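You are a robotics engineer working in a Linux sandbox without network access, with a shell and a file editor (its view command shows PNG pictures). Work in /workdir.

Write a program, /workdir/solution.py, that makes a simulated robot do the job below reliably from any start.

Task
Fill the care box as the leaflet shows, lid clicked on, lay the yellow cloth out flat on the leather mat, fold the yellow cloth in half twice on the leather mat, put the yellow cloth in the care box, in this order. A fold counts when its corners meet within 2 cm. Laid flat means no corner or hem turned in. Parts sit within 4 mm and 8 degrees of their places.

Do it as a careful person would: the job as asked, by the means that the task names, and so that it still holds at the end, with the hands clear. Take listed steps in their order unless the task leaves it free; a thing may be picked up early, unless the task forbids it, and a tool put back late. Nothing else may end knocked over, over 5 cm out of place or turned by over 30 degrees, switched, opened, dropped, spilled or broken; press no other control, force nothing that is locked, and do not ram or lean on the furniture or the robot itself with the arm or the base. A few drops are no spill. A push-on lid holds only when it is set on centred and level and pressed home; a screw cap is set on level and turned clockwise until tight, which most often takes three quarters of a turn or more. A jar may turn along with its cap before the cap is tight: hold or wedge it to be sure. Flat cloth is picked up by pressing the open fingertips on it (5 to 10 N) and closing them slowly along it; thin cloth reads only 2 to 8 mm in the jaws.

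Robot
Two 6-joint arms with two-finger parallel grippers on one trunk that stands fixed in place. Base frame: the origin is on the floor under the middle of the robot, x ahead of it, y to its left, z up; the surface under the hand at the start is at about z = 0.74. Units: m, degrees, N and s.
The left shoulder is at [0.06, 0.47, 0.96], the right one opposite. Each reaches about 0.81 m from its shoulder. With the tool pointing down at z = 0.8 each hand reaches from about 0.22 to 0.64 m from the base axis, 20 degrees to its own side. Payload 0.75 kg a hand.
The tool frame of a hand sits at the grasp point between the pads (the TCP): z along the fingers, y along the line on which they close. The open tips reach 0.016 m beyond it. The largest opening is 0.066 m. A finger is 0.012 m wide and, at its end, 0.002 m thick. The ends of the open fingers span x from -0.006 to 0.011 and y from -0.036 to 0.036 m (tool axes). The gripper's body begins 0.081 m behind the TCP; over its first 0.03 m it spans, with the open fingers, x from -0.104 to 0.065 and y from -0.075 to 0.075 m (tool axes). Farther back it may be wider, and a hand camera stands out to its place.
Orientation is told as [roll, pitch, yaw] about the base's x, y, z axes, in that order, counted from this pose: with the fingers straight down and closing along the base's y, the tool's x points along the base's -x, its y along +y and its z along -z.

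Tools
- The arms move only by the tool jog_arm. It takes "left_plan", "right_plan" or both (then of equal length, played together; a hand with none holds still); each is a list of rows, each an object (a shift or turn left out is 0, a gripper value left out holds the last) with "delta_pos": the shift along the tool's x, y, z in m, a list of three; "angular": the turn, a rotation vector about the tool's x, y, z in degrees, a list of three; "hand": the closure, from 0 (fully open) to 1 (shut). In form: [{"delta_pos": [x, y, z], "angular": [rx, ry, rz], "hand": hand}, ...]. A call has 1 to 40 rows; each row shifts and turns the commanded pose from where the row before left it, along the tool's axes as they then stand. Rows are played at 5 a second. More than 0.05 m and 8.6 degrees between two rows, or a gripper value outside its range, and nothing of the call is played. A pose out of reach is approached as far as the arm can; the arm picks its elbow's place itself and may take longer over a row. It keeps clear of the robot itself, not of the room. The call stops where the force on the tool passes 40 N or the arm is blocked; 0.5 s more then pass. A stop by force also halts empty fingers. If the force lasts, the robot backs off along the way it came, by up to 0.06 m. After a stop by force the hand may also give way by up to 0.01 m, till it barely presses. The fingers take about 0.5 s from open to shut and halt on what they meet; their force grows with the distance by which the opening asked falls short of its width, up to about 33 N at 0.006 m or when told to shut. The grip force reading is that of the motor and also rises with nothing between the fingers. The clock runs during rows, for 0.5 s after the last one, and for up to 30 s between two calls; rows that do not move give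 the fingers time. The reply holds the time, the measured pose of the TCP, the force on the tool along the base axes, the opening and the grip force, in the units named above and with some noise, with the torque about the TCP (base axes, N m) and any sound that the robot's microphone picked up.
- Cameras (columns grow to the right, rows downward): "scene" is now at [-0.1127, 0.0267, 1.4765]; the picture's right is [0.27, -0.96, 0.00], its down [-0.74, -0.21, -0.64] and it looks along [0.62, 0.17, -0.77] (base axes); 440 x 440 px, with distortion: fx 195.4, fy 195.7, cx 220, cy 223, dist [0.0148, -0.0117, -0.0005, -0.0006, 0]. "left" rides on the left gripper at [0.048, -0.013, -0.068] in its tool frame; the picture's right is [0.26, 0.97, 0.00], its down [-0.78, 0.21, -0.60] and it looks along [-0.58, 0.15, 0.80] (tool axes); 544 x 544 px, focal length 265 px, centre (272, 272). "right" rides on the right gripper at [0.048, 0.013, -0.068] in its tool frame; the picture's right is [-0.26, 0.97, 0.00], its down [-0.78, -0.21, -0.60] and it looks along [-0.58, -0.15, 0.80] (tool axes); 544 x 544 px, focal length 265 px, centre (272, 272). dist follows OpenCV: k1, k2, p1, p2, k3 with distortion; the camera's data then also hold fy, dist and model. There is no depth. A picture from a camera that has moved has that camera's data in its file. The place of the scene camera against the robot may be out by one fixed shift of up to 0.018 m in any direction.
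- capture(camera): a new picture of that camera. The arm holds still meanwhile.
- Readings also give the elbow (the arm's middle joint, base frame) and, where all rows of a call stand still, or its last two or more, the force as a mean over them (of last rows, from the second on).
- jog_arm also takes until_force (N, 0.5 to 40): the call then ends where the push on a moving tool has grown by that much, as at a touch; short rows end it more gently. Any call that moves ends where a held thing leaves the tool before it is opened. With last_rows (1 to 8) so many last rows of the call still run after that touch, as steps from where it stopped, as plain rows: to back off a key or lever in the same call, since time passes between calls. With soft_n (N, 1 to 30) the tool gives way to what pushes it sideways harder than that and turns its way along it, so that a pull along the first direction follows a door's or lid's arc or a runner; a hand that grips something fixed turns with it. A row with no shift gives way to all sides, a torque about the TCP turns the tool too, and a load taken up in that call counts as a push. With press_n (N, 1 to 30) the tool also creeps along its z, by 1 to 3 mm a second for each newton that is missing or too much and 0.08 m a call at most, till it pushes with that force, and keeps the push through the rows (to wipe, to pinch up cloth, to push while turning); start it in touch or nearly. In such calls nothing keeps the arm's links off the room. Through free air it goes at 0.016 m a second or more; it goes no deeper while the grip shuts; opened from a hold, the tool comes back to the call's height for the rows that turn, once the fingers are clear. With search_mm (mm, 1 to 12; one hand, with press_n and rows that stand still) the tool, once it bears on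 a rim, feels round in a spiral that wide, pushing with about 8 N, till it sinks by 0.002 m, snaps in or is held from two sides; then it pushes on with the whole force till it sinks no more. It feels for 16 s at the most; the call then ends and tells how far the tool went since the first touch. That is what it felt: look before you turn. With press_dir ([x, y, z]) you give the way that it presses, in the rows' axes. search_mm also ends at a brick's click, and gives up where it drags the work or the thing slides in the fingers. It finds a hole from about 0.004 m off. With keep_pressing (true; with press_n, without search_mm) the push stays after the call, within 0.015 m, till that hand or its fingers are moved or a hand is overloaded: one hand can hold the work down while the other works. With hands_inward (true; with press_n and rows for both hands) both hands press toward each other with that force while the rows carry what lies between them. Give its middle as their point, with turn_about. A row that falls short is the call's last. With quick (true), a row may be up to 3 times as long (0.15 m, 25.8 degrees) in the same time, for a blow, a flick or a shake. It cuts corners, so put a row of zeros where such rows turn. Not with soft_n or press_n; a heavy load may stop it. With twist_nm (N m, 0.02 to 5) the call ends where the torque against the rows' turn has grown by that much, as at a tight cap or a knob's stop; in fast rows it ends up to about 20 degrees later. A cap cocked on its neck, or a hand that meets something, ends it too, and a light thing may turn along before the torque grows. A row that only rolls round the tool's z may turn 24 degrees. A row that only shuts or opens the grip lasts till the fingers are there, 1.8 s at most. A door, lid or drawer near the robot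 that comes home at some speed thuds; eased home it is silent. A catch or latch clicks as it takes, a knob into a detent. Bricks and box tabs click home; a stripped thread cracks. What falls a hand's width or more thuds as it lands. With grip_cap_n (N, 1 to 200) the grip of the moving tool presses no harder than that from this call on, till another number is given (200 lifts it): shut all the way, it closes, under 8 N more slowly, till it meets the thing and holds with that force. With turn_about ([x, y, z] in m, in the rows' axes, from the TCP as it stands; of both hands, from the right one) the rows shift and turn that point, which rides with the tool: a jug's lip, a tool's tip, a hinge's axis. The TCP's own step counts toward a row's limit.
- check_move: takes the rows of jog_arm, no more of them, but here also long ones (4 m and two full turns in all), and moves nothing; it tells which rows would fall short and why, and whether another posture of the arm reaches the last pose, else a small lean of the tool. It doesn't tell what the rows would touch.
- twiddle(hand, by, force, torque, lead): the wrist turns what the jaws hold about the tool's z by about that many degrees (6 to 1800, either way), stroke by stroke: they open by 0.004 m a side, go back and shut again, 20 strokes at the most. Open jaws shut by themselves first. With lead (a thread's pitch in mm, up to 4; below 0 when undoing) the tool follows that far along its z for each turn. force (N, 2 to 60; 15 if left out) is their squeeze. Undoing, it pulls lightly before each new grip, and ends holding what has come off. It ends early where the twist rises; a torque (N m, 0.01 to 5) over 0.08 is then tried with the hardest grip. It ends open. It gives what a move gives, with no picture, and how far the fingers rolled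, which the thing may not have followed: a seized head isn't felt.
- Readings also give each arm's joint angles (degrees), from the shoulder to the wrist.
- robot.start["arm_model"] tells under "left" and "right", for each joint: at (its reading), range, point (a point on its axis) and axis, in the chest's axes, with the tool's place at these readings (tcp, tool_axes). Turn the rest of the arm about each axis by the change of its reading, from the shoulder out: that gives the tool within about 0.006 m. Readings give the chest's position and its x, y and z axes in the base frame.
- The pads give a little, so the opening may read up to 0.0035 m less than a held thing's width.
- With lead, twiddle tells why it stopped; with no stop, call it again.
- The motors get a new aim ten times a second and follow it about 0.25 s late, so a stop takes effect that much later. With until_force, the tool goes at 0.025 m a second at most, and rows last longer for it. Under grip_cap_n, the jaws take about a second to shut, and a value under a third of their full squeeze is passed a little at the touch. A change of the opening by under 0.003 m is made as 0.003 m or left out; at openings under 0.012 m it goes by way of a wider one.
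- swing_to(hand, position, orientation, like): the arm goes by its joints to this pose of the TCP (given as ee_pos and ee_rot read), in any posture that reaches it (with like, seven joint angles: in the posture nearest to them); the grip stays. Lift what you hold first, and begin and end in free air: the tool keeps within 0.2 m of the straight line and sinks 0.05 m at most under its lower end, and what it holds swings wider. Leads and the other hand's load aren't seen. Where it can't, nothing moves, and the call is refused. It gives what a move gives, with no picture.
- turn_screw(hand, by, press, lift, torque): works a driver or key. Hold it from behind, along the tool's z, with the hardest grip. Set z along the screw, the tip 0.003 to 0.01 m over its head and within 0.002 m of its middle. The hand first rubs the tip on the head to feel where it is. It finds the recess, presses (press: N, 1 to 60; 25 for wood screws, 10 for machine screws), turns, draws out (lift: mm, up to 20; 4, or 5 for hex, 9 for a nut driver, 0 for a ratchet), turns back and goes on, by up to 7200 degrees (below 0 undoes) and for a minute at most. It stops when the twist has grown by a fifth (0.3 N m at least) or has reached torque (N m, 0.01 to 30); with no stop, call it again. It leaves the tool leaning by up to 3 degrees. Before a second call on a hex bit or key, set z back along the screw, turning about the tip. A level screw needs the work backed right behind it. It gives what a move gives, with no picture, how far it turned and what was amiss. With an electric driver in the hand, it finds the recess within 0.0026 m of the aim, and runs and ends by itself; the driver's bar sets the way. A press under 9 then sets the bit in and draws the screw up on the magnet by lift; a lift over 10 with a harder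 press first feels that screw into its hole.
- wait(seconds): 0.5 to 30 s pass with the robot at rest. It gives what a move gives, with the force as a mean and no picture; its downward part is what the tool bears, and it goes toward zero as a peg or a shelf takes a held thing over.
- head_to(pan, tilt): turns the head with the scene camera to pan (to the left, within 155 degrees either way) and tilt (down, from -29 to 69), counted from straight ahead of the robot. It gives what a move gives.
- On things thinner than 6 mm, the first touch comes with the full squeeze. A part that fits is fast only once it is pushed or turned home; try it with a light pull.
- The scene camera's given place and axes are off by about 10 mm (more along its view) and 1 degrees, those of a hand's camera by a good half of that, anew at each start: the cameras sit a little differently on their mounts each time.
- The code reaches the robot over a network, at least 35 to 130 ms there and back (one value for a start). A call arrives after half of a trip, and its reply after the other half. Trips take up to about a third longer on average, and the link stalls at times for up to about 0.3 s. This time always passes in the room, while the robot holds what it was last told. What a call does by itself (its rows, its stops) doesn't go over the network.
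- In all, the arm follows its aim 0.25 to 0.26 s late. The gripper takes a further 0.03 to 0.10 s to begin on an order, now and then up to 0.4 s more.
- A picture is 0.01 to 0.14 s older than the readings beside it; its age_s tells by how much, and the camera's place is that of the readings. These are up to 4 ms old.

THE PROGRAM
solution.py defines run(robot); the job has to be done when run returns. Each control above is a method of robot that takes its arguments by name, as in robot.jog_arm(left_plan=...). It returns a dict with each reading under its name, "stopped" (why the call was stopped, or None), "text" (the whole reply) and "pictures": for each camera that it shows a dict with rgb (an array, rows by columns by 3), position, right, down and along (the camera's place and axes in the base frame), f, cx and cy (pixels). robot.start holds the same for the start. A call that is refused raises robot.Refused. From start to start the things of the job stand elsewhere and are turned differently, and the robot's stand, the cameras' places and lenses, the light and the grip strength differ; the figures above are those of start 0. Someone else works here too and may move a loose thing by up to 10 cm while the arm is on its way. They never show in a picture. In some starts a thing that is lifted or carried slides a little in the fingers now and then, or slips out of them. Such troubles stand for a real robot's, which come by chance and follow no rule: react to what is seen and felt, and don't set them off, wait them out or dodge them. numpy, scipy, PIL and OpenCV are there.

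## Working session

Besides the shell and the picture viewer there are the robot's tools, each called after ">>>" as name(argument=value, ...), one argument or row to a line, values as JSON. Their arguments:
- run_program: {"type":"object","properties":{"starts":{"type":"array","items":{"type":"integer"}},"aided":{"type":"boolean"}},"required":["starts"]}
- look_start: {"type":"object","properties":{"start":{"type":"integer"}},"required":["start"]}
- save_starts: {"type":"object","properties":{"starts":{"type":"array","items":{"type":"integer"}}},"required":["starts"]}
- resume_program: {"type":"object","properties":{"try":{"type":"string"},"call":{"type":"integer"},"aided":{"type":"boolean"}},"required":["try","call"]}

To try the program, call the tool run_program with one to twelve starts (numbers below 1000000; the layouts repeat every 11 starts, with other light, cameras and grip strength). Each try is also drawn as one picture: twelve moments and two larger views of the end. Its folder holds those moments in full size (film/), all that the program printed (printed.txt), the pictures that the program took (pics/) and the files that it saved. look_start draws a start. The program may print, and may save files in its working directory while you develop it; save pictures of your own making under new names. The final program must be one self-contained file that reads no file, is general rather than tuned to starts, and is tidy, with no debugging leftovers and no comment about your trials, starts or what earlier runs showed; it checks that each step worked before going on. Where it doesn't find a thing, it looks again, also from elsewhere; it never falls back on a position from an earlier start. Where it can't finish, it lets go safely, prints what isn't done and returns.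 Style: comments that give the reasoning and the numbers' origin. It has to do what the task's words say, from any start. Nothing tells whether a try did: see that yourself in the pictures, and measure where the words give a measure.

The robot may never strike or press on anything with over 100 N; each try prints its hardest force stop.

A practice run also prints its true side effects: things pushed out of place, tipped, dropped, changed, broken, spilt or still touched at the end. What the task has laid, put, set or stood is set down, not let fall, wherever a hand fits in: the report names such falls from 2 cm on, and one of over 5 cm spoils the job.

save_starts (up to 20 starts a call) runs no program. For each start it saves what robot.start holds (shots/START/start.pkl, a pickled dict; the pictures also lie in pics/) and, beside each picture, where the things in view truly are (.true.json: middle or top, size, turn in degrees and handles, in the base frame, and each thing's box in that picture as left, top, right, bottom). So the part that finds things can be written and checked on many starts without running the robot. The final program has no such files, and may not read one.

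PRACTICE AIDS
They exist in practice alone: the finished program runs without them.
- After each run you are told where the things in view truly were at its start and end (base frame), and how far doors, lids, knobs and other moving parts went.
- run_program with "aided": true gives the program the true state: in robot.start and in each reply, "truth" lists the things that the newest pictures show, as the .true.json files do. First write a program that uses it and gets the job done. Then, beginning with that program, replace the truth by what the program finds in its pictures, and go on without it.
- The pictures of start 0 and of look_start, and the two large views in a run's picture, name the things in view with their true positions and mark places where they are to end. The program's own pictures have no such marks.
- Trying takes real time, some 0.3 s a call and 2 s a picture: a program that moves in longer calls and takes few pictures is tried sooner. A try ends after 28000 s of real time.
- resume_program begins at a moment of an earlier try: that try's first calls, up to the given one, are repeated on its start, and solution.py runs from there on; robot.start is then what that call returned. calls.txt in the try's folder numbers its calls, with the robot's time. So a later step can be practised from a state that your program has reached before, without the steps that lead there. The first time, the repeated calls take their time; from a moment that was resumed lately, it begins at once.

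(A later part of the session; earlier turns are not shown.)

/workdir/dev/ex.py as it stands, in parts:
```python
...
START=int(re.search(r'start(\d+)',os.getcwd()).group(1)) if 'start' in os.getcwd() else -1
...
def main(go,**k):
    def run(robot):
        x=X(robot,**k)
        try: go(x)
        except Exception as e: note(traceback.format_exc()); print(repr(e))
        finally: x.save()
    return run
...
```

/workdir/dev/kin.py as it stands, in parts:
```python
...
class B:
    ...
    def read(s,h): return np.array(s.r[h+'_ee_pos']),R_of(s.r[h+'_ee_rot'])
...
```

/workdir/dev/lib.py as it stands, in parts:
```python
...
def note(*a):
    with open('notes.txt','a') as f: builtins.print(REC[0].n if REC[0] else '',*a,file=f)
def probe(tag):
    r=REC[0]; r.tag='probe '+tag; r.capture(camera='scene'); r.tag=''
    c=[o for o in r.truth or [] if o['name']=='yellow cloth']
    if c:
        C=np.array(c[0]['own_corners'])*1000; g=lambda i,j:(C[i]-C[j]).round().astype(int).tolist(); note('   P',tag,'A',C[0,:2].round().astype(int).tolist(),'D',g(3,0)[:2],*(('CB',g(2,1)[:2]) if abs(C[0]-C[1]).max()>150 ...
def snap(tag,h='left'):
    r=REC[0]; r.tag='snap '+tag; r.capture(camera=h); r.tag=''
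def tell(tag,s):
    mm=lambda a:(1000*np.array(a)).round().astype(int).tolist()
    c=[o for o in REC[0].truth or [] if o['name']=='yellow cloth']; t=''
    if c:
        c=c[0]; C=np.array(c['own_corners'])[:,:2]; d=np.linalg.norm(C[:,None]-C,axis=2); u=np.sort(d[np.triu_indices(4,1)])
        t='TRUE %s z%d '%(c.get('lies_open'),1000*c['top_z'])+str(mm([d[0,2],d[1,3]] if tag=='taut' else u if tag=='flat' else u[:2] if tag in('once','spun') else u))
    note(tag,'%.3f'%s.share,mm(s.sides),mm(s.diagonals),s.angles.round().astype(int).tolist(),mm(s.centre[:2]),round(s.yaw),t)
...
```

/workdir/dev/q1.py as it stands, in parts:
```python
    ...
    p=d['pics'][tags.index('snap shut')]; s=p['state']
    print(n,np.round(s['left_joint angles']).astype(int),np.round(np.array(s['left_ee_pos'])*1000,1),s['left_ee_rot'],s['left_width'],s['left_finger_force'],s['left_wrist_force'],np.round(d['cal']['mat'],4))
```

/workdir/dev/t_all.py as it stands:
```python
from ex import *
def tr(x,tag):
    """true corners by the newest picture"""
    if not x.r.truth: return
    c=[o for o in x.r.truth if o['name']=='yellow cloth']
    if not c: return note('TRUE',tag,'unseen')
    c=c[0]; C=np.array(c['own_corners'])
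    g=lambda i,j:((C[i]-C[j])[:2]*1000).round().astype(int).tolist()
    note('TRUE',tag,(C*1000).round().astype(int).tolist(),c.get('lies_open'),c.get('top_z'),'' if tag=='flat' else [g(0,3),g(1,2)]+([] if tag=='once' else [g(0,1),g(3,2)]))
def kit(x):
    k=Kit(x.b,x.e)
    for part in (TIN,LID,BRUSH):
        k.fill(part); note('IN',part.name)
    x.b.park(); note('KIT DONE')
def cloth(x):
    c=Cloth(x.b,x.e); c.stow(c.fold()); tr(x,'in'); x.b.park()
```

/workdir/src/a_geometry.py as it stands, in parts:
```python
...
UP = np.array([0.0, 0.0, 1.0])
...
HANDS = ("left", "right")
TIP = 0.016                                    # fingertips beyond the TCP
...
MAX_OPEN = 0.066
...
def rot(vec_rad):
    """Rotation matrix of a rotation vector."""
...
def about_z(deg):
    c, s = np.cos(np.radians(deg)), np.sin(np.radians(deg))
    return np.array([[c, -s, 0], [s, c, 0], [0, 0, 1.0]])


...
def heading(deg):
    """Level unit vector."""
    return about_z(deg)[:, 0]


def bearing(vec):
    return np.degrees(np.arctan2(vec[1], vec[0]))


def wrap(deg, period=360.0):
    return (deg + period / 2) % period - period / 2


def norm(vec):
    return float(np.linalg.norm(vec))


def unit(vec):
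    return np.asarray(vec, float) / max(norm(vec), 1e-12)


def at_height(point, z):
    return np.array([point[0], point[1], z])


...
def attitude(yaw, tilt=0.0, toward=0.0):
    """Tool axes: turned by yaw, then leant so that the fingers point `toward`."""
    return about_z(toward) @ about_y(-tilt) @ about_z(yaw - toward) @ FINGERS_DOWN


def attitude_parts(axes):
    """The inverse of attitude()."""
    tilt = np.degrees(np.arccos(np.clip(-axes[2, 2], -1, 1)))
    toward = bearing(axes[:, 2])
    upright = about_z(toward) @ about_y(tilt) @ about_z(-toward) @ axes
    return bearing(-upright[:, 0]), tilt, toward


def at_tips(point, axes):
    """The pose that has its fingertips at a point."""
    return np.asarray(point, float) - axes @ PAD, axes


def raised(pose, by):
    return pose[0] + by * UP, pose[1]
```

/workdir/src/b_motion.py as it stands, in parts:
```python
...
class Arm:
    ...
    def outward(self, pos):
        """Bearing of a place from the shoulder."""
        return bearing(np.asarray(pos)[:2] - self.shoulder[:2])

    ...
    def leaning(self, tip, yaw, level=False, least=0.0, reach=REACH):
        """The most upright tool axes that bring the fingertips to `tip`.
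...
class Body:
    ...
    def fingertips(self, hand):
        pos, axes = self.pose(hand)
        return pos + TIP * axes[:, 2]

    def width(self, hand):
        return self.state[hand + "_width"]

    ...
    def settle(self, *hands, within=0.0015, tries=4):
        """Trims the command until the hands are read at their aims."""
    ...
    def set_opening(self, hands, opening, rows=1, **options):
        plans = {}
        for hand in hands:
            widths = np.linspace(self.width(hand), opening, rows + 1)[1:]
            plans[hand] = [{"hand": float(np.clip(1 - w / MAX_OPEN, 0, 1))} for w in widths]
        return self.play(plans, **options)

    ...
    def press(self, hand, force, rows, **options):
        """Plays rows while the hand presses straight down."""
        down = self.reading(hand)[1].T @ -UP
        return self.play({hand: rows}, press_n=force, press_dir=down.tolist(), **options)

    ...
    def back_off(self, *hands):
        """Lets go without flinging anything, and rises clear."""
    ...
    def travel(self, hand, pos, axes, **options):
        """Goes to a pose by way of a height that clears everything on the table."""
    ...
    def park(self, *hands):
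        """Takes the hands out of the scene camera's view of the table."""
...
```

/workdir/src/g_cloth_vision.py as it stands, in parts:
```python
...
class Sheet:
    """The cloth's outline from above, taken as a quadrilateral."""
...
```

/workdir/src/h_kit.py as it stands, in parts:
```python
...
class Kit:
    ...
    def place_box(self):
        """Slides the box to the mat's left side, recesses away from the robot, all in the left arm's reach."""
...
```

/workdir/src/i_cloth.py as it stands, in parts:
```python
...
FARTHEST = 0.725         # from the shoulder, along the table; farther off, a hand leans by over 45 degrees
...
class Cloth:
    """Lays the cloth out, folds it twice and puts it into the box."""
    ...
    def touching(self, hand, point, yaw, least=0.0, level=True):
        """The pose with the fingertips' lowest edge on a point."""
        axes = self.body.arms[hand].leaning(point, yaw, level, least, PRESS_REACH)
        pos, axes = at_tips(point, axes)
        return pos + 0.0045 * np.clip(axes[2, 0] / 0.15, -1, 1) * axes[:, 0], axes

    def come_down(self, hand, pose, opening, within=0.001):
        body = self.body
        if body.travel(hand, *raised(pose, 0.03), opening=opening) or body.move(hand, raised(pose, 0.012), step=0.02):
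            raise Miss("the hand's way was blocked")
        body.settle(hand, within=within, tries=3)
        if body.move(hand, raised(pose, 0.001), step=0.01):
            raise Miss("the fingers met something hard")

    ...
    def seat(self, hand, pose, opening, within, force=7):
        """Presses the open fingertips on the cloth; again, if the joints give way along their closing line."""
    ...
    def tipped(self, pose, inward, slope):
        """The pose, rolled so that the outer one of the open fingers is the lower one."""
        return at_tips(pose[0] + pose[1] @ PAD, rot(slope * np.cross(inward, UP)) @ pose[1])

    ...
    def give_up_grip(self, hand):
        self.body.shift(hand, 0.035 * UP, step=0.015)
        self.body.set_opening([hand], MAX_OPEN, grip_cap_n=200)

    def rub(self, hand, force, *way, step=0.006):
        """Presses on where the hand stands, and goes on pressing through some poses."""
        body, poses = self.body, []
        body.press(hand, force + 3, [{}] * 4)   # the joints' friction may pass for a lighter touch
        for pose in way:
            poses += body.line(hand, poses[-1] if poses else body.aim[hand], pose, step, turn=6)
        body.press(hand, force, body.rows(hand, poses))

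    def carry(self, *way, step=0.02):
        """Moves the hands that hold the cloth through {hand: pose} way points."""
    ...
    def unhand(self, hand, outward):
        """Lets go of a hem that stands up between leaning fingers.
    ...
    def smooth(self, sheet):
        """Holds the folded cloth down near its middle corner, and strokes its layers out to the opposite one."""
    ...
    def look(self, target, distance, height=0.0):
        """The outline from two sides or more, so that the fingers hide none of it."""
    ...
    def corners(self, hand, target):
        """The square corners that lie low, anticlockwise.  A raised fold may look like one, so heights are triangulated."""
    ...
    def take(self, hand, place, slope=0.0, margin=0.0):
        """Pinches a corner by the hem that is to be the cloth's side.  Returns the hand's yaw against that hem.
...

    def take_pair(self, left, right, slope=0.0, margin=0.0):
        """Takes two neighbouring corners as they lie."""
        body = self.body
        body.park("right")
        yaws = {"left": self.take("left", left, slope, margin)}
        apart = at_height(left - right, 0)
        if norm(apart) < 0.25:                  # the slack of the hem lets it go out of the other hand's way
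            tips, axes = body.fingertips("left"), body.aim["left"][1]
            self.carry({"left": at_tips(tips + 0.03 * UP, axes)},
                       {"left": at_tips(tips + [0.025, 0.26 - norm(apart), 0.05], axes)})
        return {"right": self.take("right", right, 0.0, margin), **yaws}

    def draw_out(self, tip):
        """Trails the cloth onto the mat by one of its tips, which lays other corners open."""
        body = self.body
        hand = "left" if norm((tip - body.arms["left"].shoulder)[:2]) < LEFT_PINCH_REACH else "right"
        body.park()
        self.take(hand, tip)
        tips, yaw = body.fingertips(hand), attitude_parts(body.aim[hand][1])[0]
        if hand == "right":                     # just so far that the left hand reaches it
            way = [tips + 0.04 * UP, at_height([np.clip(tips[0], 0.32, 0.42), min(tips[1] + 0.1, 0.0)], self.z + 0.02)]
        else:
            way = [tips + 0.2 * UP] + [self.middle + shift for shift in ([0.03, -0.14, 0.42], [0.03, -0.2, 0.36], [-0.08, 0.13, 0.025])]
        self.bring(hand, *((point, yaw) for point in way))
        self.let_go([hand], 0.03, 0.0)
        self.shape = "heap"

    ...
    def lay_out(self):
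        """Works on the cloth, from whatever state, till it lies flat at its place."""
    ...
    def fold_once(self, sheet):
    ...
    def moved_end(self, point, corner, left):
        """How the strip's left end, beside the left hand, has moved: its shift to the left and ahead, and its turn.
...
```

```bash
cd /workdir; cp src/i_cloth.py dev/i_cloth_160.py; python3 - <<'E'
s=open('src/i_cloth.py').read()
old=s[s.index("    def take_pair("):s.index("    def draw_out(")]
new='''    def take_pair(self, left, right, slope=0.0, margin=0.0):
        """Takes two neighbouring corners as they lie."""
        body = self.body
        body.park("right")
        yaws = {"left": self.take("left", left, slope, margin)}
        tips, axes = body.fingertips("left"), body.aim["left"][1]
        slack = 0.26 - norm(left - right)
        if slack > 0.01:                        # the hem lets this hand go out of the other one's way
            self.carry({"left": at_tips(tips + 0.03 * UP, axes)})
            tips = tips + [0.025, slack, 0.05]
            self.carry({"left": at_tips(tips, body.arms["left"].leaning(tips, attitude_parts(axes)[0], least=30))})
        try:
            return {"right": self.take("right", right, 0.0, margin), **yaws}
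        except Miss:
            body.back_off("right")
            self.carry({"left": (body.aim["left"][0] + [0, 0.02, 0.01], body.aim["left"][1])})
            return {"right": self.take("right", right, 0.0, margin), **yaws}

'''
s=s.replace(old,new)
open('src/i_cloth.py','w').write(s)
E
cat > dev/t_z1.py <<'E'
from t_all import *
def wf(b): return '%.1f/%.0f'%(1000*b.width('left'),b.state['left_finger_force'])
def plough2(c,edge,inward,grip,scoop,step=0.0035,op=0.05):
    b=c.body
    pose=c.touching("left", at_height(edge, c.z + step / 2) + (op / 2 - 0.005) * inward, wrap(bearing(inward) + 90, 180))
    c.seat("left", c.tipped(pose, inward, step / op), op, 0.0013, 7)
    pos,axes=b.aim['left']; ts=np.linspace(0,1,8)[1:]; ws=op+ts*(grip-op)
    poses=[c.tipped((pos+0.6*(op-w)*inward,axes),inward,scoop*(min(step/max(w,1e-3),0.2)-step/op)) for w in ws]
    rows=b.rows('left',poses)
    for row,w in zip(rows,ws): row['hand']=float(1-w/MAX_OPEN)
    if b.press('left',7,rows+[{}],grip_cap_n=200): b.press('left',7,[{'hand':float(1-grip/MAX_OPEN)},{},{}])
    return pose[1]
def stroke(c,pinner,pin,hand,start,end,pinned=False,lift=True):
    b=c.body; way=unit(at_height(end-start,0))
    def pose(h,p,least): 
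        yaw=b.arms[h].outward(p)
        return c.touching(h,p,yaw,least) if h=='right' else at_tips(p,attitude(wrap(bearing(way),180) if pinner=='right' and 0 else bearing(way) if h==hand else 90,least,bearing(-way if h==hand else way)))
    if not pinned:
        b.travel(hand,*raised(pose(hand,end,12),0.08))
        c.come_down(pinner,pose(pinner,pin,15),0.012,within=0.003); b.press(pinner,10,[{}]*4)
    c.come_down(hand,pose(hand,start,12),0.03,within=0.002)
    c.rub(hand,2,pose(hand,end,12)); b.shift(hand,0.04*UP,step=0.015)
    if lift: b.shift(pinner,0.04*UP,step=0.015); b.set_opening(HANDS,MAX_OPEN)
def trial(x,c,sheet,grip,scoop,last):
    b=c.body; left,ahead=sheet.left,sheet.ahead
    edge=sheet.edge(sheet.corners[1]-0.07*ahead,-left)
    axes=plough2(c,edge,left,grip,scoop); w0=wf(b); probe('shut'); snap('shut')
    start=b.fingertips('left'); end=sheet.edge(sheet.corners[2]-0.067*ahead,left); goal=end-0.042*left+0.016*UP
    def on_arc(t,lean):
        tips = start + (goal - start) * (1 - np.cos(np.pi * t)) / 2 + 0.08 * np.sin(np.pi * t) * UP
        turned = rot(-np.radians(lean) * ahead) @ axes
        return {"left": (tips - TIP * turned[:, 2], turned)}
    c.carry(*(on_arc(t, np.interp(t, [0, 0.45, 0.6], [0, 45, 0])) for t in np.linspace(0.05, 1, 20)), step=0.015)
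    pos, turned = on_arc(1, 0)["left"]
    if last: c.carry({"left": (pos, about_z(12) @ turned)}); b.settle("left", within=0.002, tries=2)
    probe('landed'); snap('landed'); note('TR',grip,scoop,w0,wf(b))
    if not last:
        c.carry(*(on_arc(t,0) for t in np.linspace(0.95,0.05,14)),step=0.02)
        pos,_=on_arc(0,0)['left']; c.carry({'left':(pos+0.002*UP-0.005*left,axes)},step=0.01)
        b.set_opening(['left'],0.012,1,grip_cap_n=200); b.press('left',7,[{}]*3)
        pos,axes=b.aim['left']; ws=np.linspace(0.012,0.05,6)[1:]
        rows=b.rows('left',[(pos-0.5*(w-0.012)*left,axes) for w in ws])
        for row,w in zip(rows,ws): row['hand']=float(1-w/MAX_OPEN)
        b.press('left',5,rows+[{}]); c.give_up_grip('left'); probe('back')
        sheet=c.look(c.middle,0.34,0.001); tell('once',sheet)
        if sheet.share>0.35:
            edge=sheet.edge(sheet.corners[1]-0.065*sheet.ahead,-sheet.left); L=sheet.left
            stroke(c,'left',edge+0.17*L+0.002*UP,'right',edge+0.075*L,edge-0.003*L); probe('stroked')
            sheet=c.look(c.middle,0.34,0.001); tell('once',sheet)
        return sheet
    shift, along, turn = c.moved_end(end, sheet.edge(end - 0.006 * left, -ahead), left)
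    goal = goal + shift * left + (along + np.radians(turn) * 0.042) * ahead
    left, ahead, axes = (about_z(turn) @ way for way in (left, ahead, axes))
    c.carry(on_arc(1, 0), on_arc(1, 49), step=0.01); note('LEANT',wf(b))
    c.unhand("left", left)
    sheet = c.look(sheet.centre + 0.07 * left, 0.28, 0.004); probe("mid"); tell("laid", sheet)
    pin=at_height(sheet.corners[0]+0.02*unit(sheet.ahead+sheet.left),c.z+0.004)
    if norm((pin-b.arms['right'].shoulder)[:2])>FARTHEST+0.003: sheet=c.smooth(sheet); probe('end'); return
    for k,(a,r) in enumerate(((65,0.145),(45,0.19),(86,0.135))):
        way=heading(sheet.yaw+a)
        stroke(c,'right',pin,'left',pin+(r-0.08+0.025*(r<0.15))*way,pin+r*way,pinned=k>0,lift=k==2); probe('s%d'%k)
    sheet=c.look(sheet.centre,0.28,0.004); tell('twice',sheet); probe('end')
V=[(0.003,0),(0.0042,1),(0.0042,0),(0.003,1)]
def go(x):
    c=Cloth(x.b,x.e); i=[0,1,2,3,5,6,8,9,10,11,12,16].index(START)
    Kit(x.b,x.e).place_box()
    c.draw_out=None
    Cloth.is_flat=lambda self,s: s.share>0.88
    s=c.lay_out()
    Sheet.is_rectangle=lambda *a:True
    try: s=c.fold_once(s)
    except Miss as m: note(m); s=c.look(c.middle,0.34,0.001)
    for k in range(3):
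        if not 0.42<s.share<0.56: break
        s=trial(x,c,s,*V[(i+k)%4],k==2)
E
cat > solution.py <<'E'
import sys; sys.path.insert(0,'/workdir/dev')
from t_z1 import *
run=main(go)
E
grep -n -A8 'def attitude\b\|def attitude(\|def at_tips' src/a_geometry.py; grep -n -A14 'def park' src/b_motion.py; python3 -c "
import sys; sys.path.insert(0,'dev'); import t_z1"
```

```text
84:def attitude(yaw, tilt=0.0, toward=0.0):
85-    """Tool axes: turned by yaw, then leant so that the fingers point `toward`."""
86-    return about_z(toward) @ about_y(-tilt) @ about_z(yaw - toward) @ FINGERS_DOWN
87-
88-
89-def attitude_parts(axes):
90-    """The inverse of attitude()."""
91-    tilt = np.degrees(np.arccos(np.clip(-axes[2, 2], -1, 1)))
92-    toward = bearing(axes[:, 2])
--
97:def at_tips(point, axes):
98-    """The pose that has its fingertips at a point."""
99-    return np.asarray(point, float) - axes @ PAD, axes
100-
101-
102-def raised(pose, by):
103-    return pose[0] + by * UP, pose[1]
104-
105-
286:    def park(self, *hands):
287-        """Takes the hands out of the scene camera's view of the table."""
288-        for attempt in range(3):
289-            plans = {}
290-            for hand in hands or HANDS:
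291-                (now, axes), goal = self.aim[hand], (PARKED[hand], attitude(0))
292-                if norm(now - goal[0]) > 0.03:
293-                    above = at_height(now, max(now[2], CLEAR_Z + 0.04)), axes
294-                    if attempt:                 # it is stuck at the edge of its room: first back to the middle of it
295-                        out = self.arms[hand].outward(now)
296-                        inside = np.clip(norm((now - self.arms[hand].shoulder)[:2]), 0.35, 0.5) * heading(out)
297-                        inside = at_height(self.arms[hand].shoulder + inside, above[0][2])
298-                        above = np.maximum(inside, [0.3, -1, 0]), attitude(out)
299-                    plans[hand] = self.rows(hand, self.line(hand, self.aim[hand], above, 0.04)
300-                                            + self.line(hand, above, goal, 0.045))
```

```bash
cd /workdir; python3 - <<'E'
s=open('dev/t_z1.py').read()
s=s.replace("def stroke(c,pinner,pin,hand,start,end,pinned=False,lift=True):","def stroke(c,pinner,pin,hand,start,end,pinned=False,lift=True,lean=12):")
s=s.replace("pose(pinner,pin,15)","pose(pinner,pin,25)").replace("pose(hand,end,12)","pose(hand,end,lean)").replace("pose(hand,start,12)","pose(hand,start,lean)")
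s=s.replace("edge+0.17*L","edge+0.21*L").replace("lift=k==2)","lift=k==2,lean=12 if k==1 else 25)")
open('dev/t_z1.py','w').write(s)
E
python3 -c "
import sys; sys.path.insert(0,'dev'); import t_z1"
```

```text
(no output)
```

>>> run_program(
  starts=[0,1,2,3,5,6,8,9,10,11,12,16],
  aided=true,
)

```text
start 0: the program ran to its end; ended at 272 s after 180 calls; force stops 0; side effects: care cloth is still touched; picture: runs/161_start0/film.png
truly, at the start (base frame, m): care box middle [0.435, 0.39, 0.753], turned -28.0 degrees; polish tin middle [0.567, -0.036, 0.759], turned -91.0 degrees; polish brush middle [0.638, -0.175, 0.757], turned 77.0 degrees; polish tin lid middle [0.513, -0.116, 0.745], turned -83.0 degrees; yellow cloth middle [0.389, -0.132, 0.758], its own corners [[0.358, -0.022, 0.741], [0.364, -0.124, 0.741], [0.49, -0.228, 0.741], [0.319, -0.151, 0.741]], 24% lying open; leather mat top [0.455, 0.195, 0.742], turned -90.0 degrees; care box top [0.418, 0.357, 0.747], turned -28.0 degrees; long candle arm middle [0.31, -0.595, 0.769], turned -90.0 degrees; candlestick foot middle [0.49, -0.595, 0.819], turned -90.0 degrees; drip pan middle [0.41, -0.355, 0.745], turned -90.0 degrees; drip pan middle [0.315, -0.355, 0.745], turned -90.0 degrees
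truly, at the end (base frame, m): care box middle [0.453, 0.504, 0.751], turned -90.0 degrees; polish tin middle [0.567, -0.036, 0.759], turned -91.0 degrees; polish brush middle [0.638, -0.175, 0.757], turned 77.0 degrees; polish tin lid middle [0.513, -0.116, 0.745], turned -83.0 degrees; yellow cloth middle [0.391, 0.189, 0.759], its own corners [[0.461, 0.326, 0.743], [0.446, 0.078, 0.819], [0.445, 0.077, 0.819], [0.46, 0.326, 0.743]], 41% lying open; leather mat top [0.455, 0.195, 0.742], turned -90.0 degrees; care box top [0.416, 0.504, 0.745], turned -90.0 degrees; drip pan middle [0.315, -0.355, 0.745], turned -90.0 degrees; drip pan middle [0.41, -0.355, 0.745], turned -90.0 degrees; long candle arm middle [0.31, -0.595, 0.769], turned -90.0 degrees; drip pan middle [0.315, -0.26, 0.745], turned -90.0 degrees; drip pan middle [0.41, -0.26, 0.745], turned -90.0 degrees; drip pan middle [0.5, -0.307, 0.745], turned -90.0 degrees; care kit leaflet middle [0.791, 0.219, 0.873], turned -81.0 degrees; candlestick foot middle [0.49, -0.595, 0.819], turned -90.0 degrees; short candle arm middle [0.585, -0.32, 0.767], turned -90.0 degrees
Miss("the hand's way was blocked")

start 1: the program ran to its end; ended at 286 s after 189 calls; force stops 0; side effects: none; picture: runs/161_start1/film.png
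truly, at the start (base frame, m): care box middle [0.425, 0.459, 0.752], turned 81.0 degrees; polish tin middle [0.517, -0.023, 0.759], turned -69.0 degrees; polish brush middle [0.651, -0.134, 0.757], turned 77.0 degrees; polish tin lid middle [0.557, -0.11, 0.745], turned 173.0 degrees; yellow cloth middle [0.389, -0.132, 0.758], its own corners [[0.358, -0.022, 0.741], [0.364, -0.124, 0.741], [0.49, -0.229, 0.741], [0.319, -0.151, 0.741]], 24% lying open; leather mat top [0.455, 0.195, 0.742], turned -90.0 degrees; care box top [0.461, 0.453, 0.746], turned 81.0 degrees; drip pan middle [0.315, -0.26, 0.745], turned -90.0 degrees; drip pan middle [0.41, -0.26, 0.745], turned -90.0 degrees; drip pan middle [0.315, -0.355, 0.745], turned -90.0 degrees; drip pan middle [0.5, -0.307, 0.745], turned -90.0 degrees; drip pan middle [0.41, -0.355, 0.745], turned -90.0 degrees; short candle arm middle [0.585, -0.32, 0.767], turned -90.0 degrees
truly, at the end (base frame, m): care box middle [0.459, 0.501, 0.751], turned -92.0 degrees; polish tin middle [0.517, -0.023, 0.759], turned -69.0 degrees; polish brush middle [0.651, -0.134, 0.757], turned 77.0 degrees; polish tin lid middle [0.557, -0.11, 0.745], turned 173.0 degrees; yellow cloth middle [0.399, 0.226, 0.748], its own corners [[0.466, 0.327, 0.748], [0.435, 0.309, 0.762], [0.486, 0.118, 0.743], [0.46, 0.33, 0.744]], 34% lying open; leather mat top [0.455, 0.195, 0.742], turned -90.0 degrees; care box top [0.422, 0.502, 0.745], turned -92.0 degrees; drip pan middle [0.315, -0.355, 0.745], turned -90.0 degrees; drip pan middle [0.41, -0.355, 0.745], turned -90.0 degrees; long candle arm middle [0.31, -0.595, 0.769], turned -90.0 degrees; drip pan middle [0.315, -0.26, 0.745], turned -90.0 degrees; drip pan middle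 [0.41, -0.26, 0.745], turned -90.0 degrees; drip pan middle [0.5, -0.307, 0.745], turned -90.0 degrees; candlestick foot middle [0.49, -0.595, 0.819], turned -90.0 degrees; short candle arm middle [0.585, -0.32, 0.767], turned -90.0 degrees

start 2: the program ran to its end; ended at 540 s after 343 calls; force stops 0; side effects: none; picture: runs/161_start2/film.png
truly, at the start (base frame, m): care box middle [0.457, 0.382, 0.753], turned 84.0 degrees; polish tin middle [0.476, -0.088, 0.759], turned -104.0 degrees; polish brush middle [0.615, -0.075, 0.757], turned -3.0 degrees; polish tin lid middle [0.607, -0.167, 0.745], turned 68.0 degrees; yellow cloth middle [0.389, -0.132, 0.758], its own corners [[0.358, -0.022, 0.741], [0.364, -0.124, 0.741], [0.49, -0.229, 0.741], [0.319, -0.151, 0.741]], 24% lying open; leather mat top [0.455, 0.195, 0.742], turned -90.0 degrees; care box top [0.494, 0.378, 0.747], turned 84.0 degrees; drip pan middle [0.315, -0.26, 0.745], turned -90.0 degrees; drip pan middle [0.41, -0.26, 0.745], turned -90.0 degrees; drip pan middle [0.5, -0.307, 0.745], turned -90.0 degrees; drip pan middle [0.315, -0.355, 0.745], turned -90.0 degrees; drip pan middle [0.41, -0.355, 0.745], turned -90.0 degrees; short candle arm middle [0.585, -0.32, 0.767], turned -90.0 degrees
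truly, at the end (base frame, m): care box middle [0.441, 0.499, 0.751], turned -91.0 degrees; polish tin middle [0.476, -0.088, 0.759], turned -104.0 degrees; polish brush middle [0.615, -0.075, 0.757], turned -3.0 degrees; polish tin lid middle [0.607, -0.167, 0.745], turned 68.0 degrees; yellow cloth middle [0.393, 0.219, 0.745], its own corners [[0.471, 0.272, 0.744], [0.461, 0.301, 0.743], [0.466, 0.297, 0.743], [0.467, 0.275, 0.743]], 27% lying open; leather mat top [0.455, 0.195, 0.742], turned -90.0 degrees; care box top [0.404, 0.5, 0.745], turned -91.0 degrees; drip pan middle [0.315, -0.355, 0.745], turned -90.0 degrees; drip pan middle [0.41, -0.355, 0.745], turned -90.0 degrees; long candle arm middle [0.31, -0.595, 0.769], turned -90.0 degrees; drip pan middle [0.315, -0.26, 0.745], turned -90.0 degrees; drip pan middle [0.41, -0.26, 0.745], turned -90.0 degrees; drip pan middle [0.5, -0.307, 0.745], turned -90.0 degrees; candlestick foot middle [0.49, -0.595, 0.819], turned -90.0 degrees; short candle arm middle [0.585, -0.32, 0.767], turned -90.0 degrees; care kit leaflet middle [0.798, 0.187, 0.873], turned -89.0 degrees

start 3: the program ran to its end; ended at 315 s after 201 calls; force stops 1, the hardest at 40 N; side effects: none; picture: runs/161_start3/film.png
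truly, at the start (base frame, m): care box middle [0.387, 0.442, 0.752], turned -178.0 degrees; polish tin middle [0.661, 0.179, 0.76], turned -9.0 degrees; polish brush middle [0.559, -0.066, 0.757], turned -2.0 degrees; polish tin lid middle [0.614, -0.151, 0.745], turned 100.0 degrees; yellow cloth middle [0.389, -0.132, 0.758], its own corners [[0.358, -0.022, 0.741], [0.364, -0.124, 0.741], [0.49, -0.228, 0.741], [0.319, -0.151, 0.741]], 24% lying open; leather mat top [0.455, 0.195, 0.742], turned -90.0 degrees; care box top [0.385, 0.479, 0.746], turned -178.0 degrees; drip pan middle [0.315, -0.26, 0.745], turned -90.0 degrees; drip pan middle [0.41, -0.26, 0.745], turned -90.0 degrees; drip pan middle [0.5, -0.307, 0.745], turned -90.0 degrees; drip pan middle [0.315, -0.355, 0.745], turned -90.0 degrees; drip pan middle [0.41, -0.355, 0.745], turned -90.0 degrees; care kit leaflet middle [0.812, 0.159, 0.873], turned -87.0 degrees; short candle arm middle [0.585, -0.32, 0.767], turned -90.0 degrees
truly, at the end (base frame, m): care box middle [0.457, 0.502, 0.751], turned -90.0 degrees; polish tin middle [0.661, 0.179, 0.76], turned -9.0 degrees; polish brush middle [0.559, -0.066, 0.757], turned -2.0 degrees; polish tin lid middle [0.614, -0.151, 0.745], turned 100.0 degrees; yellow cloth middle [0.392, 0.189, 0.746], its own corners [[0.464, 0.317, 0.743], [0.375, 0.107, 0.759], [0.488, 0.106, 0.743], [0.457, 0.315, 0.743]], 42% lying open; leather mat top [0.455, 0.195, 0.742], turned -90.0 degrees; care box top [0.42, 0.502, 0.745], turned -90.0 degrees; drip pan middle [0.315, -0.26, 0.745], turned -90.0 degrees; drip pan middle [0.41, -0.26, 0.745], turned -90.0 degrees; drip pan middle [0.315, -0.355, 0.745], turned -90.0 degrees; drip pan middle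 [0.5, -0.307, 0.745], turned -90.0 degrees; drip pan middle [0.41, -0.355, 0.745], turned -90.0 degrees; short candle arm middle [0.585, -0.32, 0.767], turned -90.0 degrees

start 5: the program ran to its end; ended at 535 s after 340 calls; force stops 0; side effects: none; picture: runs/161_start5/film.png
truly, at the start (base frame, m): care box middle [0.471, 0.415, 0.753], turned -11.0 degrees; polish tin middle [0.521, -0.056, 0.759], turned 172.0 degrees; polish brush middle [0.608, -0.087, 0.757], turned 102.0 degrees; polish tin lid middle [0.522, -0.142, 0.745], turned 95.0 degrees; yellow cloth middle [0.389, -0.132, 0.758], its own corners [[0.358, -0.022, 0.741], [0.364, -0.124, 0.741], [0.49, -0.228, 0.741], [0.319, -0.151, 0.741]], 24% lying open; leather mat top [0.455, 0.195, 0.742], turned -90.0 degrees; care box top [0.464, 0.378, 0.747], turned -11.0 degrees; drip pan middle [0.315, -0.26, 0.745], turned -90.0 degrees; drip pan middle [0.41, -0.26, 0.745], turned -90.0 degrees; drip pan middle [0.315, -0.355, 0.745], turned -90.0 degrees; drip pan middle [0.5, -0.307, 0.745], turned -90.0 degrees; drip pan middle [0.41, -0.355, 0.745], turned -90.0 degrees; short candle arm middle [0.585, -0.32, 0.767], turned -90.0 degrees
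truly, at the end (base frame, m): care box middle [0.448, 0.503, 0.751], turned -90.0 degrees; polish tin middle [0.521, -0.056, 0.759], turned 172.0 degrees; polish brush middle [0.608, -0.087, 0.757], turned 102.0 degrees; polish tin lid middle [0.522, -0.142, 0.745], turned 95.0 degrees; yellow cloth middle [0.399, 0.242, 0.746], its own corners [[0.471, 0.327, 0.744], [0.405, 0.297, 0.76], [0.49, 0.225, 0.743], [0.472, 0.325, 0.743]], 30% lying open; leather mat top [0.455, 0.195, 0.742], turned -90.0 degrees; care box top [0.411, 0.503, 0.745], turned -90.0 degrees; drip pan middle [0.315, -0.355, 0.745], turned -90.0 degrees; drip pan middle [0.41, -0.355, 0.745], turned -90.0 degrees; long candle arm middle [0.31, -0.595, 0.769], turned -90.0 degrees; drip pan middle [0.315, -0.26, 0.745], turned -90.0 degrees; drip pan middle [0.41, -0.26, 0.745], turned -90.0 degrees; drip pan middle [0.5, -0.307, 0.745], turned -90.0 degrees; candlestick foot middle [0.49, -0.595, 0.819], turned -90.0 degrees; short candle arm middle [0.585, -0.32, 0.767], turned -90.0 degrees

start 6: the program ran to its end; ended at 518 s after 341 calls; force stops 0; side effects: none; picture: runs/161_start6/film.png
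truly, at the start (base frame, m): care box middle [0.489, 0.421, 0.753], turned -162.0 degrees; polish tin middle [0.576, -0.02, 0.759], turned -97.0 degrees; polish brush middle [0.676, 0.196, 0.757], turned -101.0 degrees; polish tin lid middle [0.616, -0.114, 0.745], turned -123.0 degrees; yellow cloth middle [0.389, -0.132, 0.758], its own corners [[0.358, -0.022, 0.741], [0.364, -0.124, 0.741], [0.49, -0.229, 0.741], [0.319, -0.151, 0.741]], 24% lying open; leather mat top [0.455, 0.195, 0.742], turned -90.0 degrees; care box top [0.478, 0.456, 0.746], turned -162.0 degrees; long candle arm middle [0.31, -0.595, 0.769], turned -90.0 degrees; candlestick foot middle [0.49, -0.595, 0.819], turned -90.0 degrees; drip pan middle [0.41, -0.355, 0.745], turned -90.0 degrees; drip pan middle [0.315, -0.355, 0.745], turned -90.0 degrees; candlestick leaflet middle [0.779, -0.595, 0.873], turned -90.0 degrees; drip pan middle [0.5, -0.307, 0.745], turned -90.0 degrees
truly, at the end (base frame, m): care box middle [0.451, 0.503, 0.751], turned -91.0 degrees; polish tin middle [0.576, -0.02, 0.759], turned -97.0 degrees; polish brush middle [0.676, 0.196, 0.757], turned -101.0 degrees; polish tin lid middle [0.616, -0.114, 0.745], turned -123.0 degrees; yellow cloth middle [0.405, 0.234, 0.745], its own corners [[0.46, 0.306, 0.744], [0.498, 0.299, 0.748], [0.514, 0.256, 0.743], [0.456, 0.307, 0.743]], 30% lying open; leather mat top [0.455, 0.195, 0.742], turned -90.0 degrees; care box top [0.414, 0.504, 0.745], turned -91.0 degrees; drip pan middle [0.315, -0.355, 0.745], turned -90.0 degrees; drip pan middle [0.41, -0.355, 0.745], turned -90.0 degrees; long candle arm middle [0.31, -0.595, 0.769], turned -90.0 degrees; drip pan middle [0.315, -0.26, 0.745], turned -90.0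 degrees; drip pan middle [0.41, -0.26, 0.745], turned -90.0 degrees; drip pan middle [0.5, -0.307, 0.745], turned -90.0 degrees; candlestick foot middle [0.49, -0.595, 0.819], turned -90.0 degrees; short candle arm middle [0.585, -0.32, 0.767], turned -90.0 degrees; care kit leaflet middle [0.813, 0.153, 0.873], turned -90.0 degrees

start 8: the program ran to its end; ended at 291 s after 183 calls; force stops 1, the hardest at 40 N; side effects: none; picture: runs/161_start8/film.png
truly, at the start (base frame, m): care box middle [0.537, 0.444, 0.753], turned -9.0 degrees; polish tin middle [0.483, -0.009, 0.759], turned 81.0 degrees; polish brush middle [0.625, 0.081, 0.759], turned 124.0 degrees; polish tin lid middle [0.615, -0.061, 0.745], turned -85.0 degrees; yellow cloth middle [0.389, -0.082, 0.758], its own corners [[0.358, 0.028, 0.741], [0.364, -0.074, 0.741], [0.49, -0.179, 0.741], [0.319, -0.101, 0.741]], 24% lying open; leather mat top [0.455, 0.245, 0.742], turned -90.0 degrees; care box top [0.531, 0.408, 0.747], turned -9.0 degrees; drip pan middle [0.315, -0.21, 0.745], turned -90.0 degrees; drip pan middle [0.41, -0.21, 0.745], turned -90.0 degrees; care kit leaflet middle [0.805, 0.309, 0.873], turned -87.0 degrees; drip pan middle [0.315, -0.305, 0.745], turned -90.0 degrees; drip pan middle [0.41, -0.305, 0.745], turned -90.0 degrees
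truly, at the end (base frame, m): care box middle [0.455, 0.553, 0.751], turned -90.0 degrees; polish tin middle [0.483, -0.009, 0.759], turned 81.0 degrees; polish brush middle [0.625, 0.081, 0.759], turned 124.0 degrees; polish tin lid middle [0.615, -0.061, 0.745], turned -85.0 degrees; yellow cloth middle [0.388, 0.284, 0.746], its own corners [[0.456, 0.362, 0.747], [0.451, 0.357, 0.756], [0.449, 0.281, 0.753], [0.448, 0.362, 0.749]], 26% lying open; leather mat top [0.455, 0.245, 0.742], turned -90.0 degrees; care box top [0.418, 0.553, 0.745], turned -90.0 degrees; long candle arm middle [0.31, -0.545, 0.769], turned -90.0 degrees; drip pan middle [0.315, -0.305, 0.745], turned -90.0 degrees; drip pan middle [0.41, -0.305, 0.745], turned -90.0 degrees; candlestick foot middle [0.49, -0.545, 0.819], turned -90.0 degrees; drip pan middle [0.315, -0.21, 0.745], turned -90.0 degrees; drip pan middle [0.41, -0.21, 0.745], turned -90.0 degrees; drip pan middle [0.5, -0.257, 0.745], turned -90.0 degrees; short candle arm middle [0.585, -0.27, 0.767], turned -90.0 degrees; care kit leaflet middle [0.805, 0.309, 0.873], turned -87.0 degrees

start 9: the program ran to its end; ended at 349 s after 224 calls; force stops 0; side effects: none; picture: runs/161_start9/film.png
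truly, at the start (base frame, m): care box middle [0.414, 0.419, 0.753], turned 177.0 degrees; polish tin middle [0.59, -0.036, 0.759], turned -91.0 degrees; polish brush middle [0.645, -0.203, 0.757], turned -90.0 degrees; polish tin lid middle [0.522, -0.143, 0.745], turned 49.0 degrees; yellow cloth middle [0.389, -0.132, 0.758], its own corners [[0.358, -0.022, 0.741], [0.364, -0.124, 0.741], [0.49, -0.229, 0.741], [0.319, -0.151, 0.741]], 24% lying open; leather mat top [0.455, 0.195, 0.742], turned -90.0 degrees; care box top [0.416, 0.456, 0.746], turned 177.0 degrees; long candle arm middle [0.31, -0.595, 0.769], turned -90.0 degrees; candlestick foot middle [0.49, -0.595, 0.819], turned -90.0 degrees; care kit leaflet middle [0.771, 0.144, 0.873], turned -89.0 degrees; drip pan middle [0.41, -0.355, 0.745], turned -90.0 degrees; drip pan middle [0.315, -0.355, 0.745], turned -90.0 degrees
truly, at the end (base frame, m): care box middle [0.444, 0.503, 0.751], turned -90.0 degrees; polish tin middle [0.59, -0.036, 0.759], turned -91.0 degrees; polish brush middle [0.645, -0.203, 0.757], turned -90.0 degrees; polish tin lid middle [0.522, -0.143, 0.745], turned 49.0 degrees; yellow cloth middle [0.397, 0.17, 0.746], its own corners [[0.453, 0.298, 0.746], [0.422, 0.057, 0.744], [0.496, 0.111, 0.743], [0.448, 0.306, 0.743]], 42% lying open; leather mat top [0.455, 0.195, 0.742], turned -90.0 degrees; care box top [0.407, 0.503, 0.745], turned -90.0 degrees; drip pan middle [0.315, -0.355, 0.745], turned -90.0 degrees; drip pan middle [0.41, -0.355, 0.745], turned -90.0 degrees; long candle arm middle [0.31, -0.595, 0.769], turned -90.0 degrees; drip pan middle [0.315, -0.26, 0.745], turned -90.0 degrees; drip pan middle [0.41, -0.26, 0.745], turned -90.0 degrees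; drip pan middle [0.5, -0.307, 0.745], turned -90.0 degrees; candlestick foot middle [0.49, -0.595, 0.819], turned -90.0 degrees; care kit leaflet middle [0.771, 0.144, 0.873], turned -89.0 degrees; short candle arm middle [0.585, -0.32, 0.767], turned -90.0 degrees

start 10: the program ran to its end; ended at 520 s after 356 calls; force stops 0; side effects: none; picture: runs/161_start10/film.png
truly, at the start (base frame, m): care box middle [0.491, 0.42, 0.753], turned -123.0 degrees; polish tin middle [0.479, -0.052, 0.759], turned 141.0 degrees; polish brush middle [0.599, -0.077, 0.757], turned -94.0 degrees; polish tin lid middle [0.688, -0.198, 0.745], turned -65.0 degrees; yellow cloth middle [0.389, -0.132, 0.758], its own corners [[0.358, -0.022, 0.741], [0.364, -0.124, 0.741], [0.49, -0.229, 0.741], [0.319, -0.151, 0.741]], 24% lying open; leather mat top [0.455, 0.195, 0.742], turned -90.0 degrees; care box top [0.46, 0.441, 0.746], turned -123.0 degrees; drip pan middle [0.315, -0.26, 0.745], turned -90.0 degrees; drip pan middle [0.41, -0.26, 0.745], turned -90.0 degrees; drip pan middle [0.5, -0.307, 0.745], turned -90.0 degrees; drip pan middle [0.315, -0.355, 0.745], turned -90.0 degrees; drip pan middle [0.41, -0.355, 0.745], turned -90.0 degrees; short candle arm middle [0.585, -0.32, 0.767], turned -90.0 degrees
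truly, at the end (base frame, m): care box middle [0.448, 0.502, 0.751], turned -91.0 degrees; polish tin middle [0.479, -0.052, 0.759], turned 141.0 degrees; polish brush middle [0.599, -0.077, 0.757], turned -94.0 degrees; polish tin lid middle [0.688, -0.198, 0.745], turned -65.0 degrees; yellow cloth middle [0.409, 0.211, 0.746], its own corners [[0.465, 0.308, 0.747], [0.445, 0.308, 0.75], [0.526, 0.167, 0.743], [0.462, 0.311, 0.743]], 33% lying open; leather mat top [0.455, 0.195, 0.742], turned -90.0 degrees; care box top [0.411, 0.503, 0.745], turned -91.0 degrees; drip pan middle [0.315, -0.355, 0.745], turned -90.0 degrees; drip pan middle [0.41, -0.355, 0.745], turned -90.0 degrees; long candle arm middle [0.31, -0.595, 0.769], turned -90.0 degrees; drip pan middle [0.315, -0.26, 0.745], turned -90.0 degrees; drip pan middle [0.41, -0.26, 0.745], turned -90.0 degrees; drip pan middle [0.5, -0.307, 0.745], turned -90.0 degrees; candlestick foot middle [0.49, -0.595, 0.819], turned -90.0 degrees; short candle arm middle [0.585, -0.32, 0.767], turned -90.0 degrees; care kit leaflet middle [0.8, 0.261, 0.873], turned -88.0 degrees

start 11: the program ran to its end; ended at 330 s after 220 calls; force stops 2, the hardest at 40 N; side effects: none; picture: runs/161_start11/film.png
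truly, at the start (base frame, m): care box middle [0.435, 0.389, 0.753], turned -28.0 degrees; polish tin middle [0.567, -0.036, 0.759], turned -91.0 degrees; polish brush middle [0.638, -0.176, 0.757], turned 76.0 degrees; polish tin lid middle [0.513, -0.116, 0.745], turned -83.0 degrees; yellow cloth middle [0.389, -0.132, 0.758], its own corners [[0.358, -0.022, 0.741], [0.364, -0.124, 0.741], [0.49, -0.229, 0.741], [0.319, -0.151, 0.741]], 24% lying open; leather mat top [0.455, 0.195, 0.742], turned -90.0 degrees; care box top [0.418, 0.357, 0.747], turned -28.0 degrees; long candle arm middle [0.31, -0.595, 0.769], turned -90.0 degrees; candlestick foot middle [0.49, -0.595, 0.819], turned -90.0 degrees; drip pan middle [0.41, -0.355, 0.745], turned -90.0 degrees; drip pan middle [0.315, -0.355, 0.745], turned -90.0 degrees
truly, at the end (base frame, m): care box middle [0.455, 0.504, 0.751], turned -90.0 degrees; polish tin middle [0.567, -0.036, 0.759], turned -91.0 degrees; polish brush middle [0.638, -0.176, 0.757], turned 76.0 degrees; polish tin lid middle [0.513, -0.116, 0.745], turned -83.0 degrees; yellow cloth middle [0.389, 0.21, 0.746], its own corners [[0.46, 0.313, 0.745], [0.416, 0.287, 0.76], [0.487, 0.099, 0.743], [0.454, 0.317, 0.743]], 37% lying open; leather mat top [0.455, 0.195, 0.742], turned -90.0 degrees; care box top [0.418, 0.504, 0.745], turned -90.0 degrees; drip pan middle [0.315, -0.355, 0.745], turned -90.0 degrees; drip pan middle [0.41, -0.355, 0.745], turned -90.0 degrees; long candle arm middle [0.31, -0.595, 0.769], turned -90.0 degrees; drip pan middle [0.315, -0.26, 0.745], turned -90.0 degrees; drip pan middle [0.41, -0.26, 0.745], turned -90.0 degrees; drip pan middle [0.5, -0.307, 0.745], turned -90.0 degrees; candlestick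 foot middle [0.49, -0.595, 0.819], turned -90.0 degrees; short candle arm middle [0.585, -0.32, 0.767], turned -90.0 degrees; care kit leaflet middle [0.791, 0.218, 0.873], turned -81.0 degrees

start 12: the program ran to its end; ended at 127 s after 97 calls; force stops 0; side effects: none; picture: runs/161_start12/film.png
truly, at the start (base frame, m): care box middle [0.425, 0.459, 0.752], turned 81.0 degrees; polish tin middle [0.517, -0.023, 0.759], turned -69.0 degrees; polish brush middle [0.651, -0.134, 0.757], turned 77.0 degrees; polish tin lid middle [0.557, -0.11, 0.745], turned 173.0 degrees; yellow cloth middle [0.389, -0.132, 0.758], its own corners [[0.358, -0.022, 0.741], [0.364, -0.124, 0.741], [0.49, -0.229, 0.741], [0.319, -0.151, 0.741]], 24% lying open; leather mat top [0.455, 0.195, 0.742], turned -90.0 degrees; care box top [0.461, 0.453, 0.746], turned 81.0 degrees; long candle arm middle [0.31, -0.595, 0.769], turned -90.0 degrees; candlestick foot middle [0.49, -0.595, 0.819], turned -90.0 degrees; drip pan middle [0.41, -0.355, 0.745], turned -90.0 degrees; drip pan middle [0.315, -0.355, 0.745], turned -90.0 degrees
truly, at the end (base frame, m): care box middle [0.46, 0.498, 0.751], turned -92.0 degrees; polish tin middle [0.517, -0.023, 0.759], turned -69.0 degrees; polish brush middle [0.651, -0.134, 0.757], turned 77.0 degrees; polish tin lid middle [0.557, -0.11, 0.745], turned 173.0 degrees; yellow cloth middle [0.376, -0.142, 0.755], its own corners [[0.355, -0.023, 0.741], [0.355, -0.129, 0.741], [0.472, -0.223, 0.741], [0.284, -0.196, 0.741]], 26% lying open; leather mat top [0.455, 0.195, 0.742], turned -90.0 degrees; care box top [0.423, 0.499, 0.745], turned -92.0 degrees; drip pan middle [0.41, -0.26, 0.745], turned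 -90.0 degrees; drip pan middle [0.315, -0.26, 0.745], turned -90.0 degrees; drip pan middle [0.41, -0.355, 0.745], turned -90.0 degrees; drip pan middle [0.5, -0.307, 0.745], turned -90.0 degrees; drip pan middle [0.315, -0.355, 0.745], turned -90.0 degrees; short candle arm middle [0.585, -0.32, 0.767], turned -90.0 degrees; flat offcut middle [0.265, 0.752, 0.888], turned -173.0 degrees; large forged hook middle [0.07, 0.73, 0.883], turned -172.0 degrees; long candle arm middle [0.31, -0.595, 0.769], turned -90.0 degrees
TypeError("'NoneType' object is not callable")

start 16: the program ran to its end; ended at 509 s after 336 calls; force stops 1, the hardest at 42 N; side effects: none; picture: runs/161_start16/film.png
truly, at the start (base frame, m): care box middle [0.472, 0.415, 0.753], turned -11.0 degrees; polish tin middle [0.521, -0.056, 0.759], turned 172.0 degrees; polish brush middle [0.608, -0.088, 0.757], turned 102.0 degrees; polish tin lid middle [0.521, -0.142, 0.745], turned 95.0 degrees; yellow cloth middle [0.389, -0.132, 0.758], its own corners [[0.358, -0.022, 0.741], [0.364, -0.124, 0.741], [0.49, -0.229, 0.741], [0.319, -0.151, 0.741]], 24% lying open; leather mat top [0.455, 0.195, 0.742], turned -90.0 degrees; care box top [0.465, 0.378, 0.747], turned -11.0 degrees; drip pan middle [0.315, -0.26, 0.745], turned -90.0 degrees; drip pan middle [0.41, -0.26, 0.745], turned -90.0 degrees
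truly, at the end (base frame, m): care box middle [0.446, 0.504, 0.751], turned -90.0 degrees; polish tin middle [0.521, -0.056, 0.759], turned 172.0 degrees; polish brush middle [0.608, -0.088, 0.757], turned 102.0 degrees; polish tin lid middle [0.521, -0.142, 0.745], turned 95.0 degrees; yellow cloth middle [0.4, 0.226, 0.746], its own corners [[0.466, 0.277, 0.744], [0.406, 0.296, 0.743], [0.48, 0.308, 0.743], [0.463, 0.28, 0.743]], 27% lying open; leather mat top [0.455, 0.195, 0.742], turned -90.0 degrees; care box top [0.409, 0.504, 0.745], turned -90.0 degrees; drip pan middle [0.315, -0.355, 0.745], turned -90.0 degrees; long candle arm middle [0.31, -0.595, 0.769], turned -90.0 degrees; drip pan middle [0.41, -0.355, 0.745], turned -90.0 degrees; drip pan middle [0.315, -0.26, 0.745], turned -90.0 degrees; drip pan middle [0.41, -0.26, 0.745], turned -90.0 degrees; drip pan middle [0.5, -0.307, 0.745], turned -90.0 degrees; candlestick foot middle [0.49, -0.595, 0.819], turned -90.0 degrees; short candle arm middle [0.585, -0.32, 0.767], turned -90.0 degrees
```

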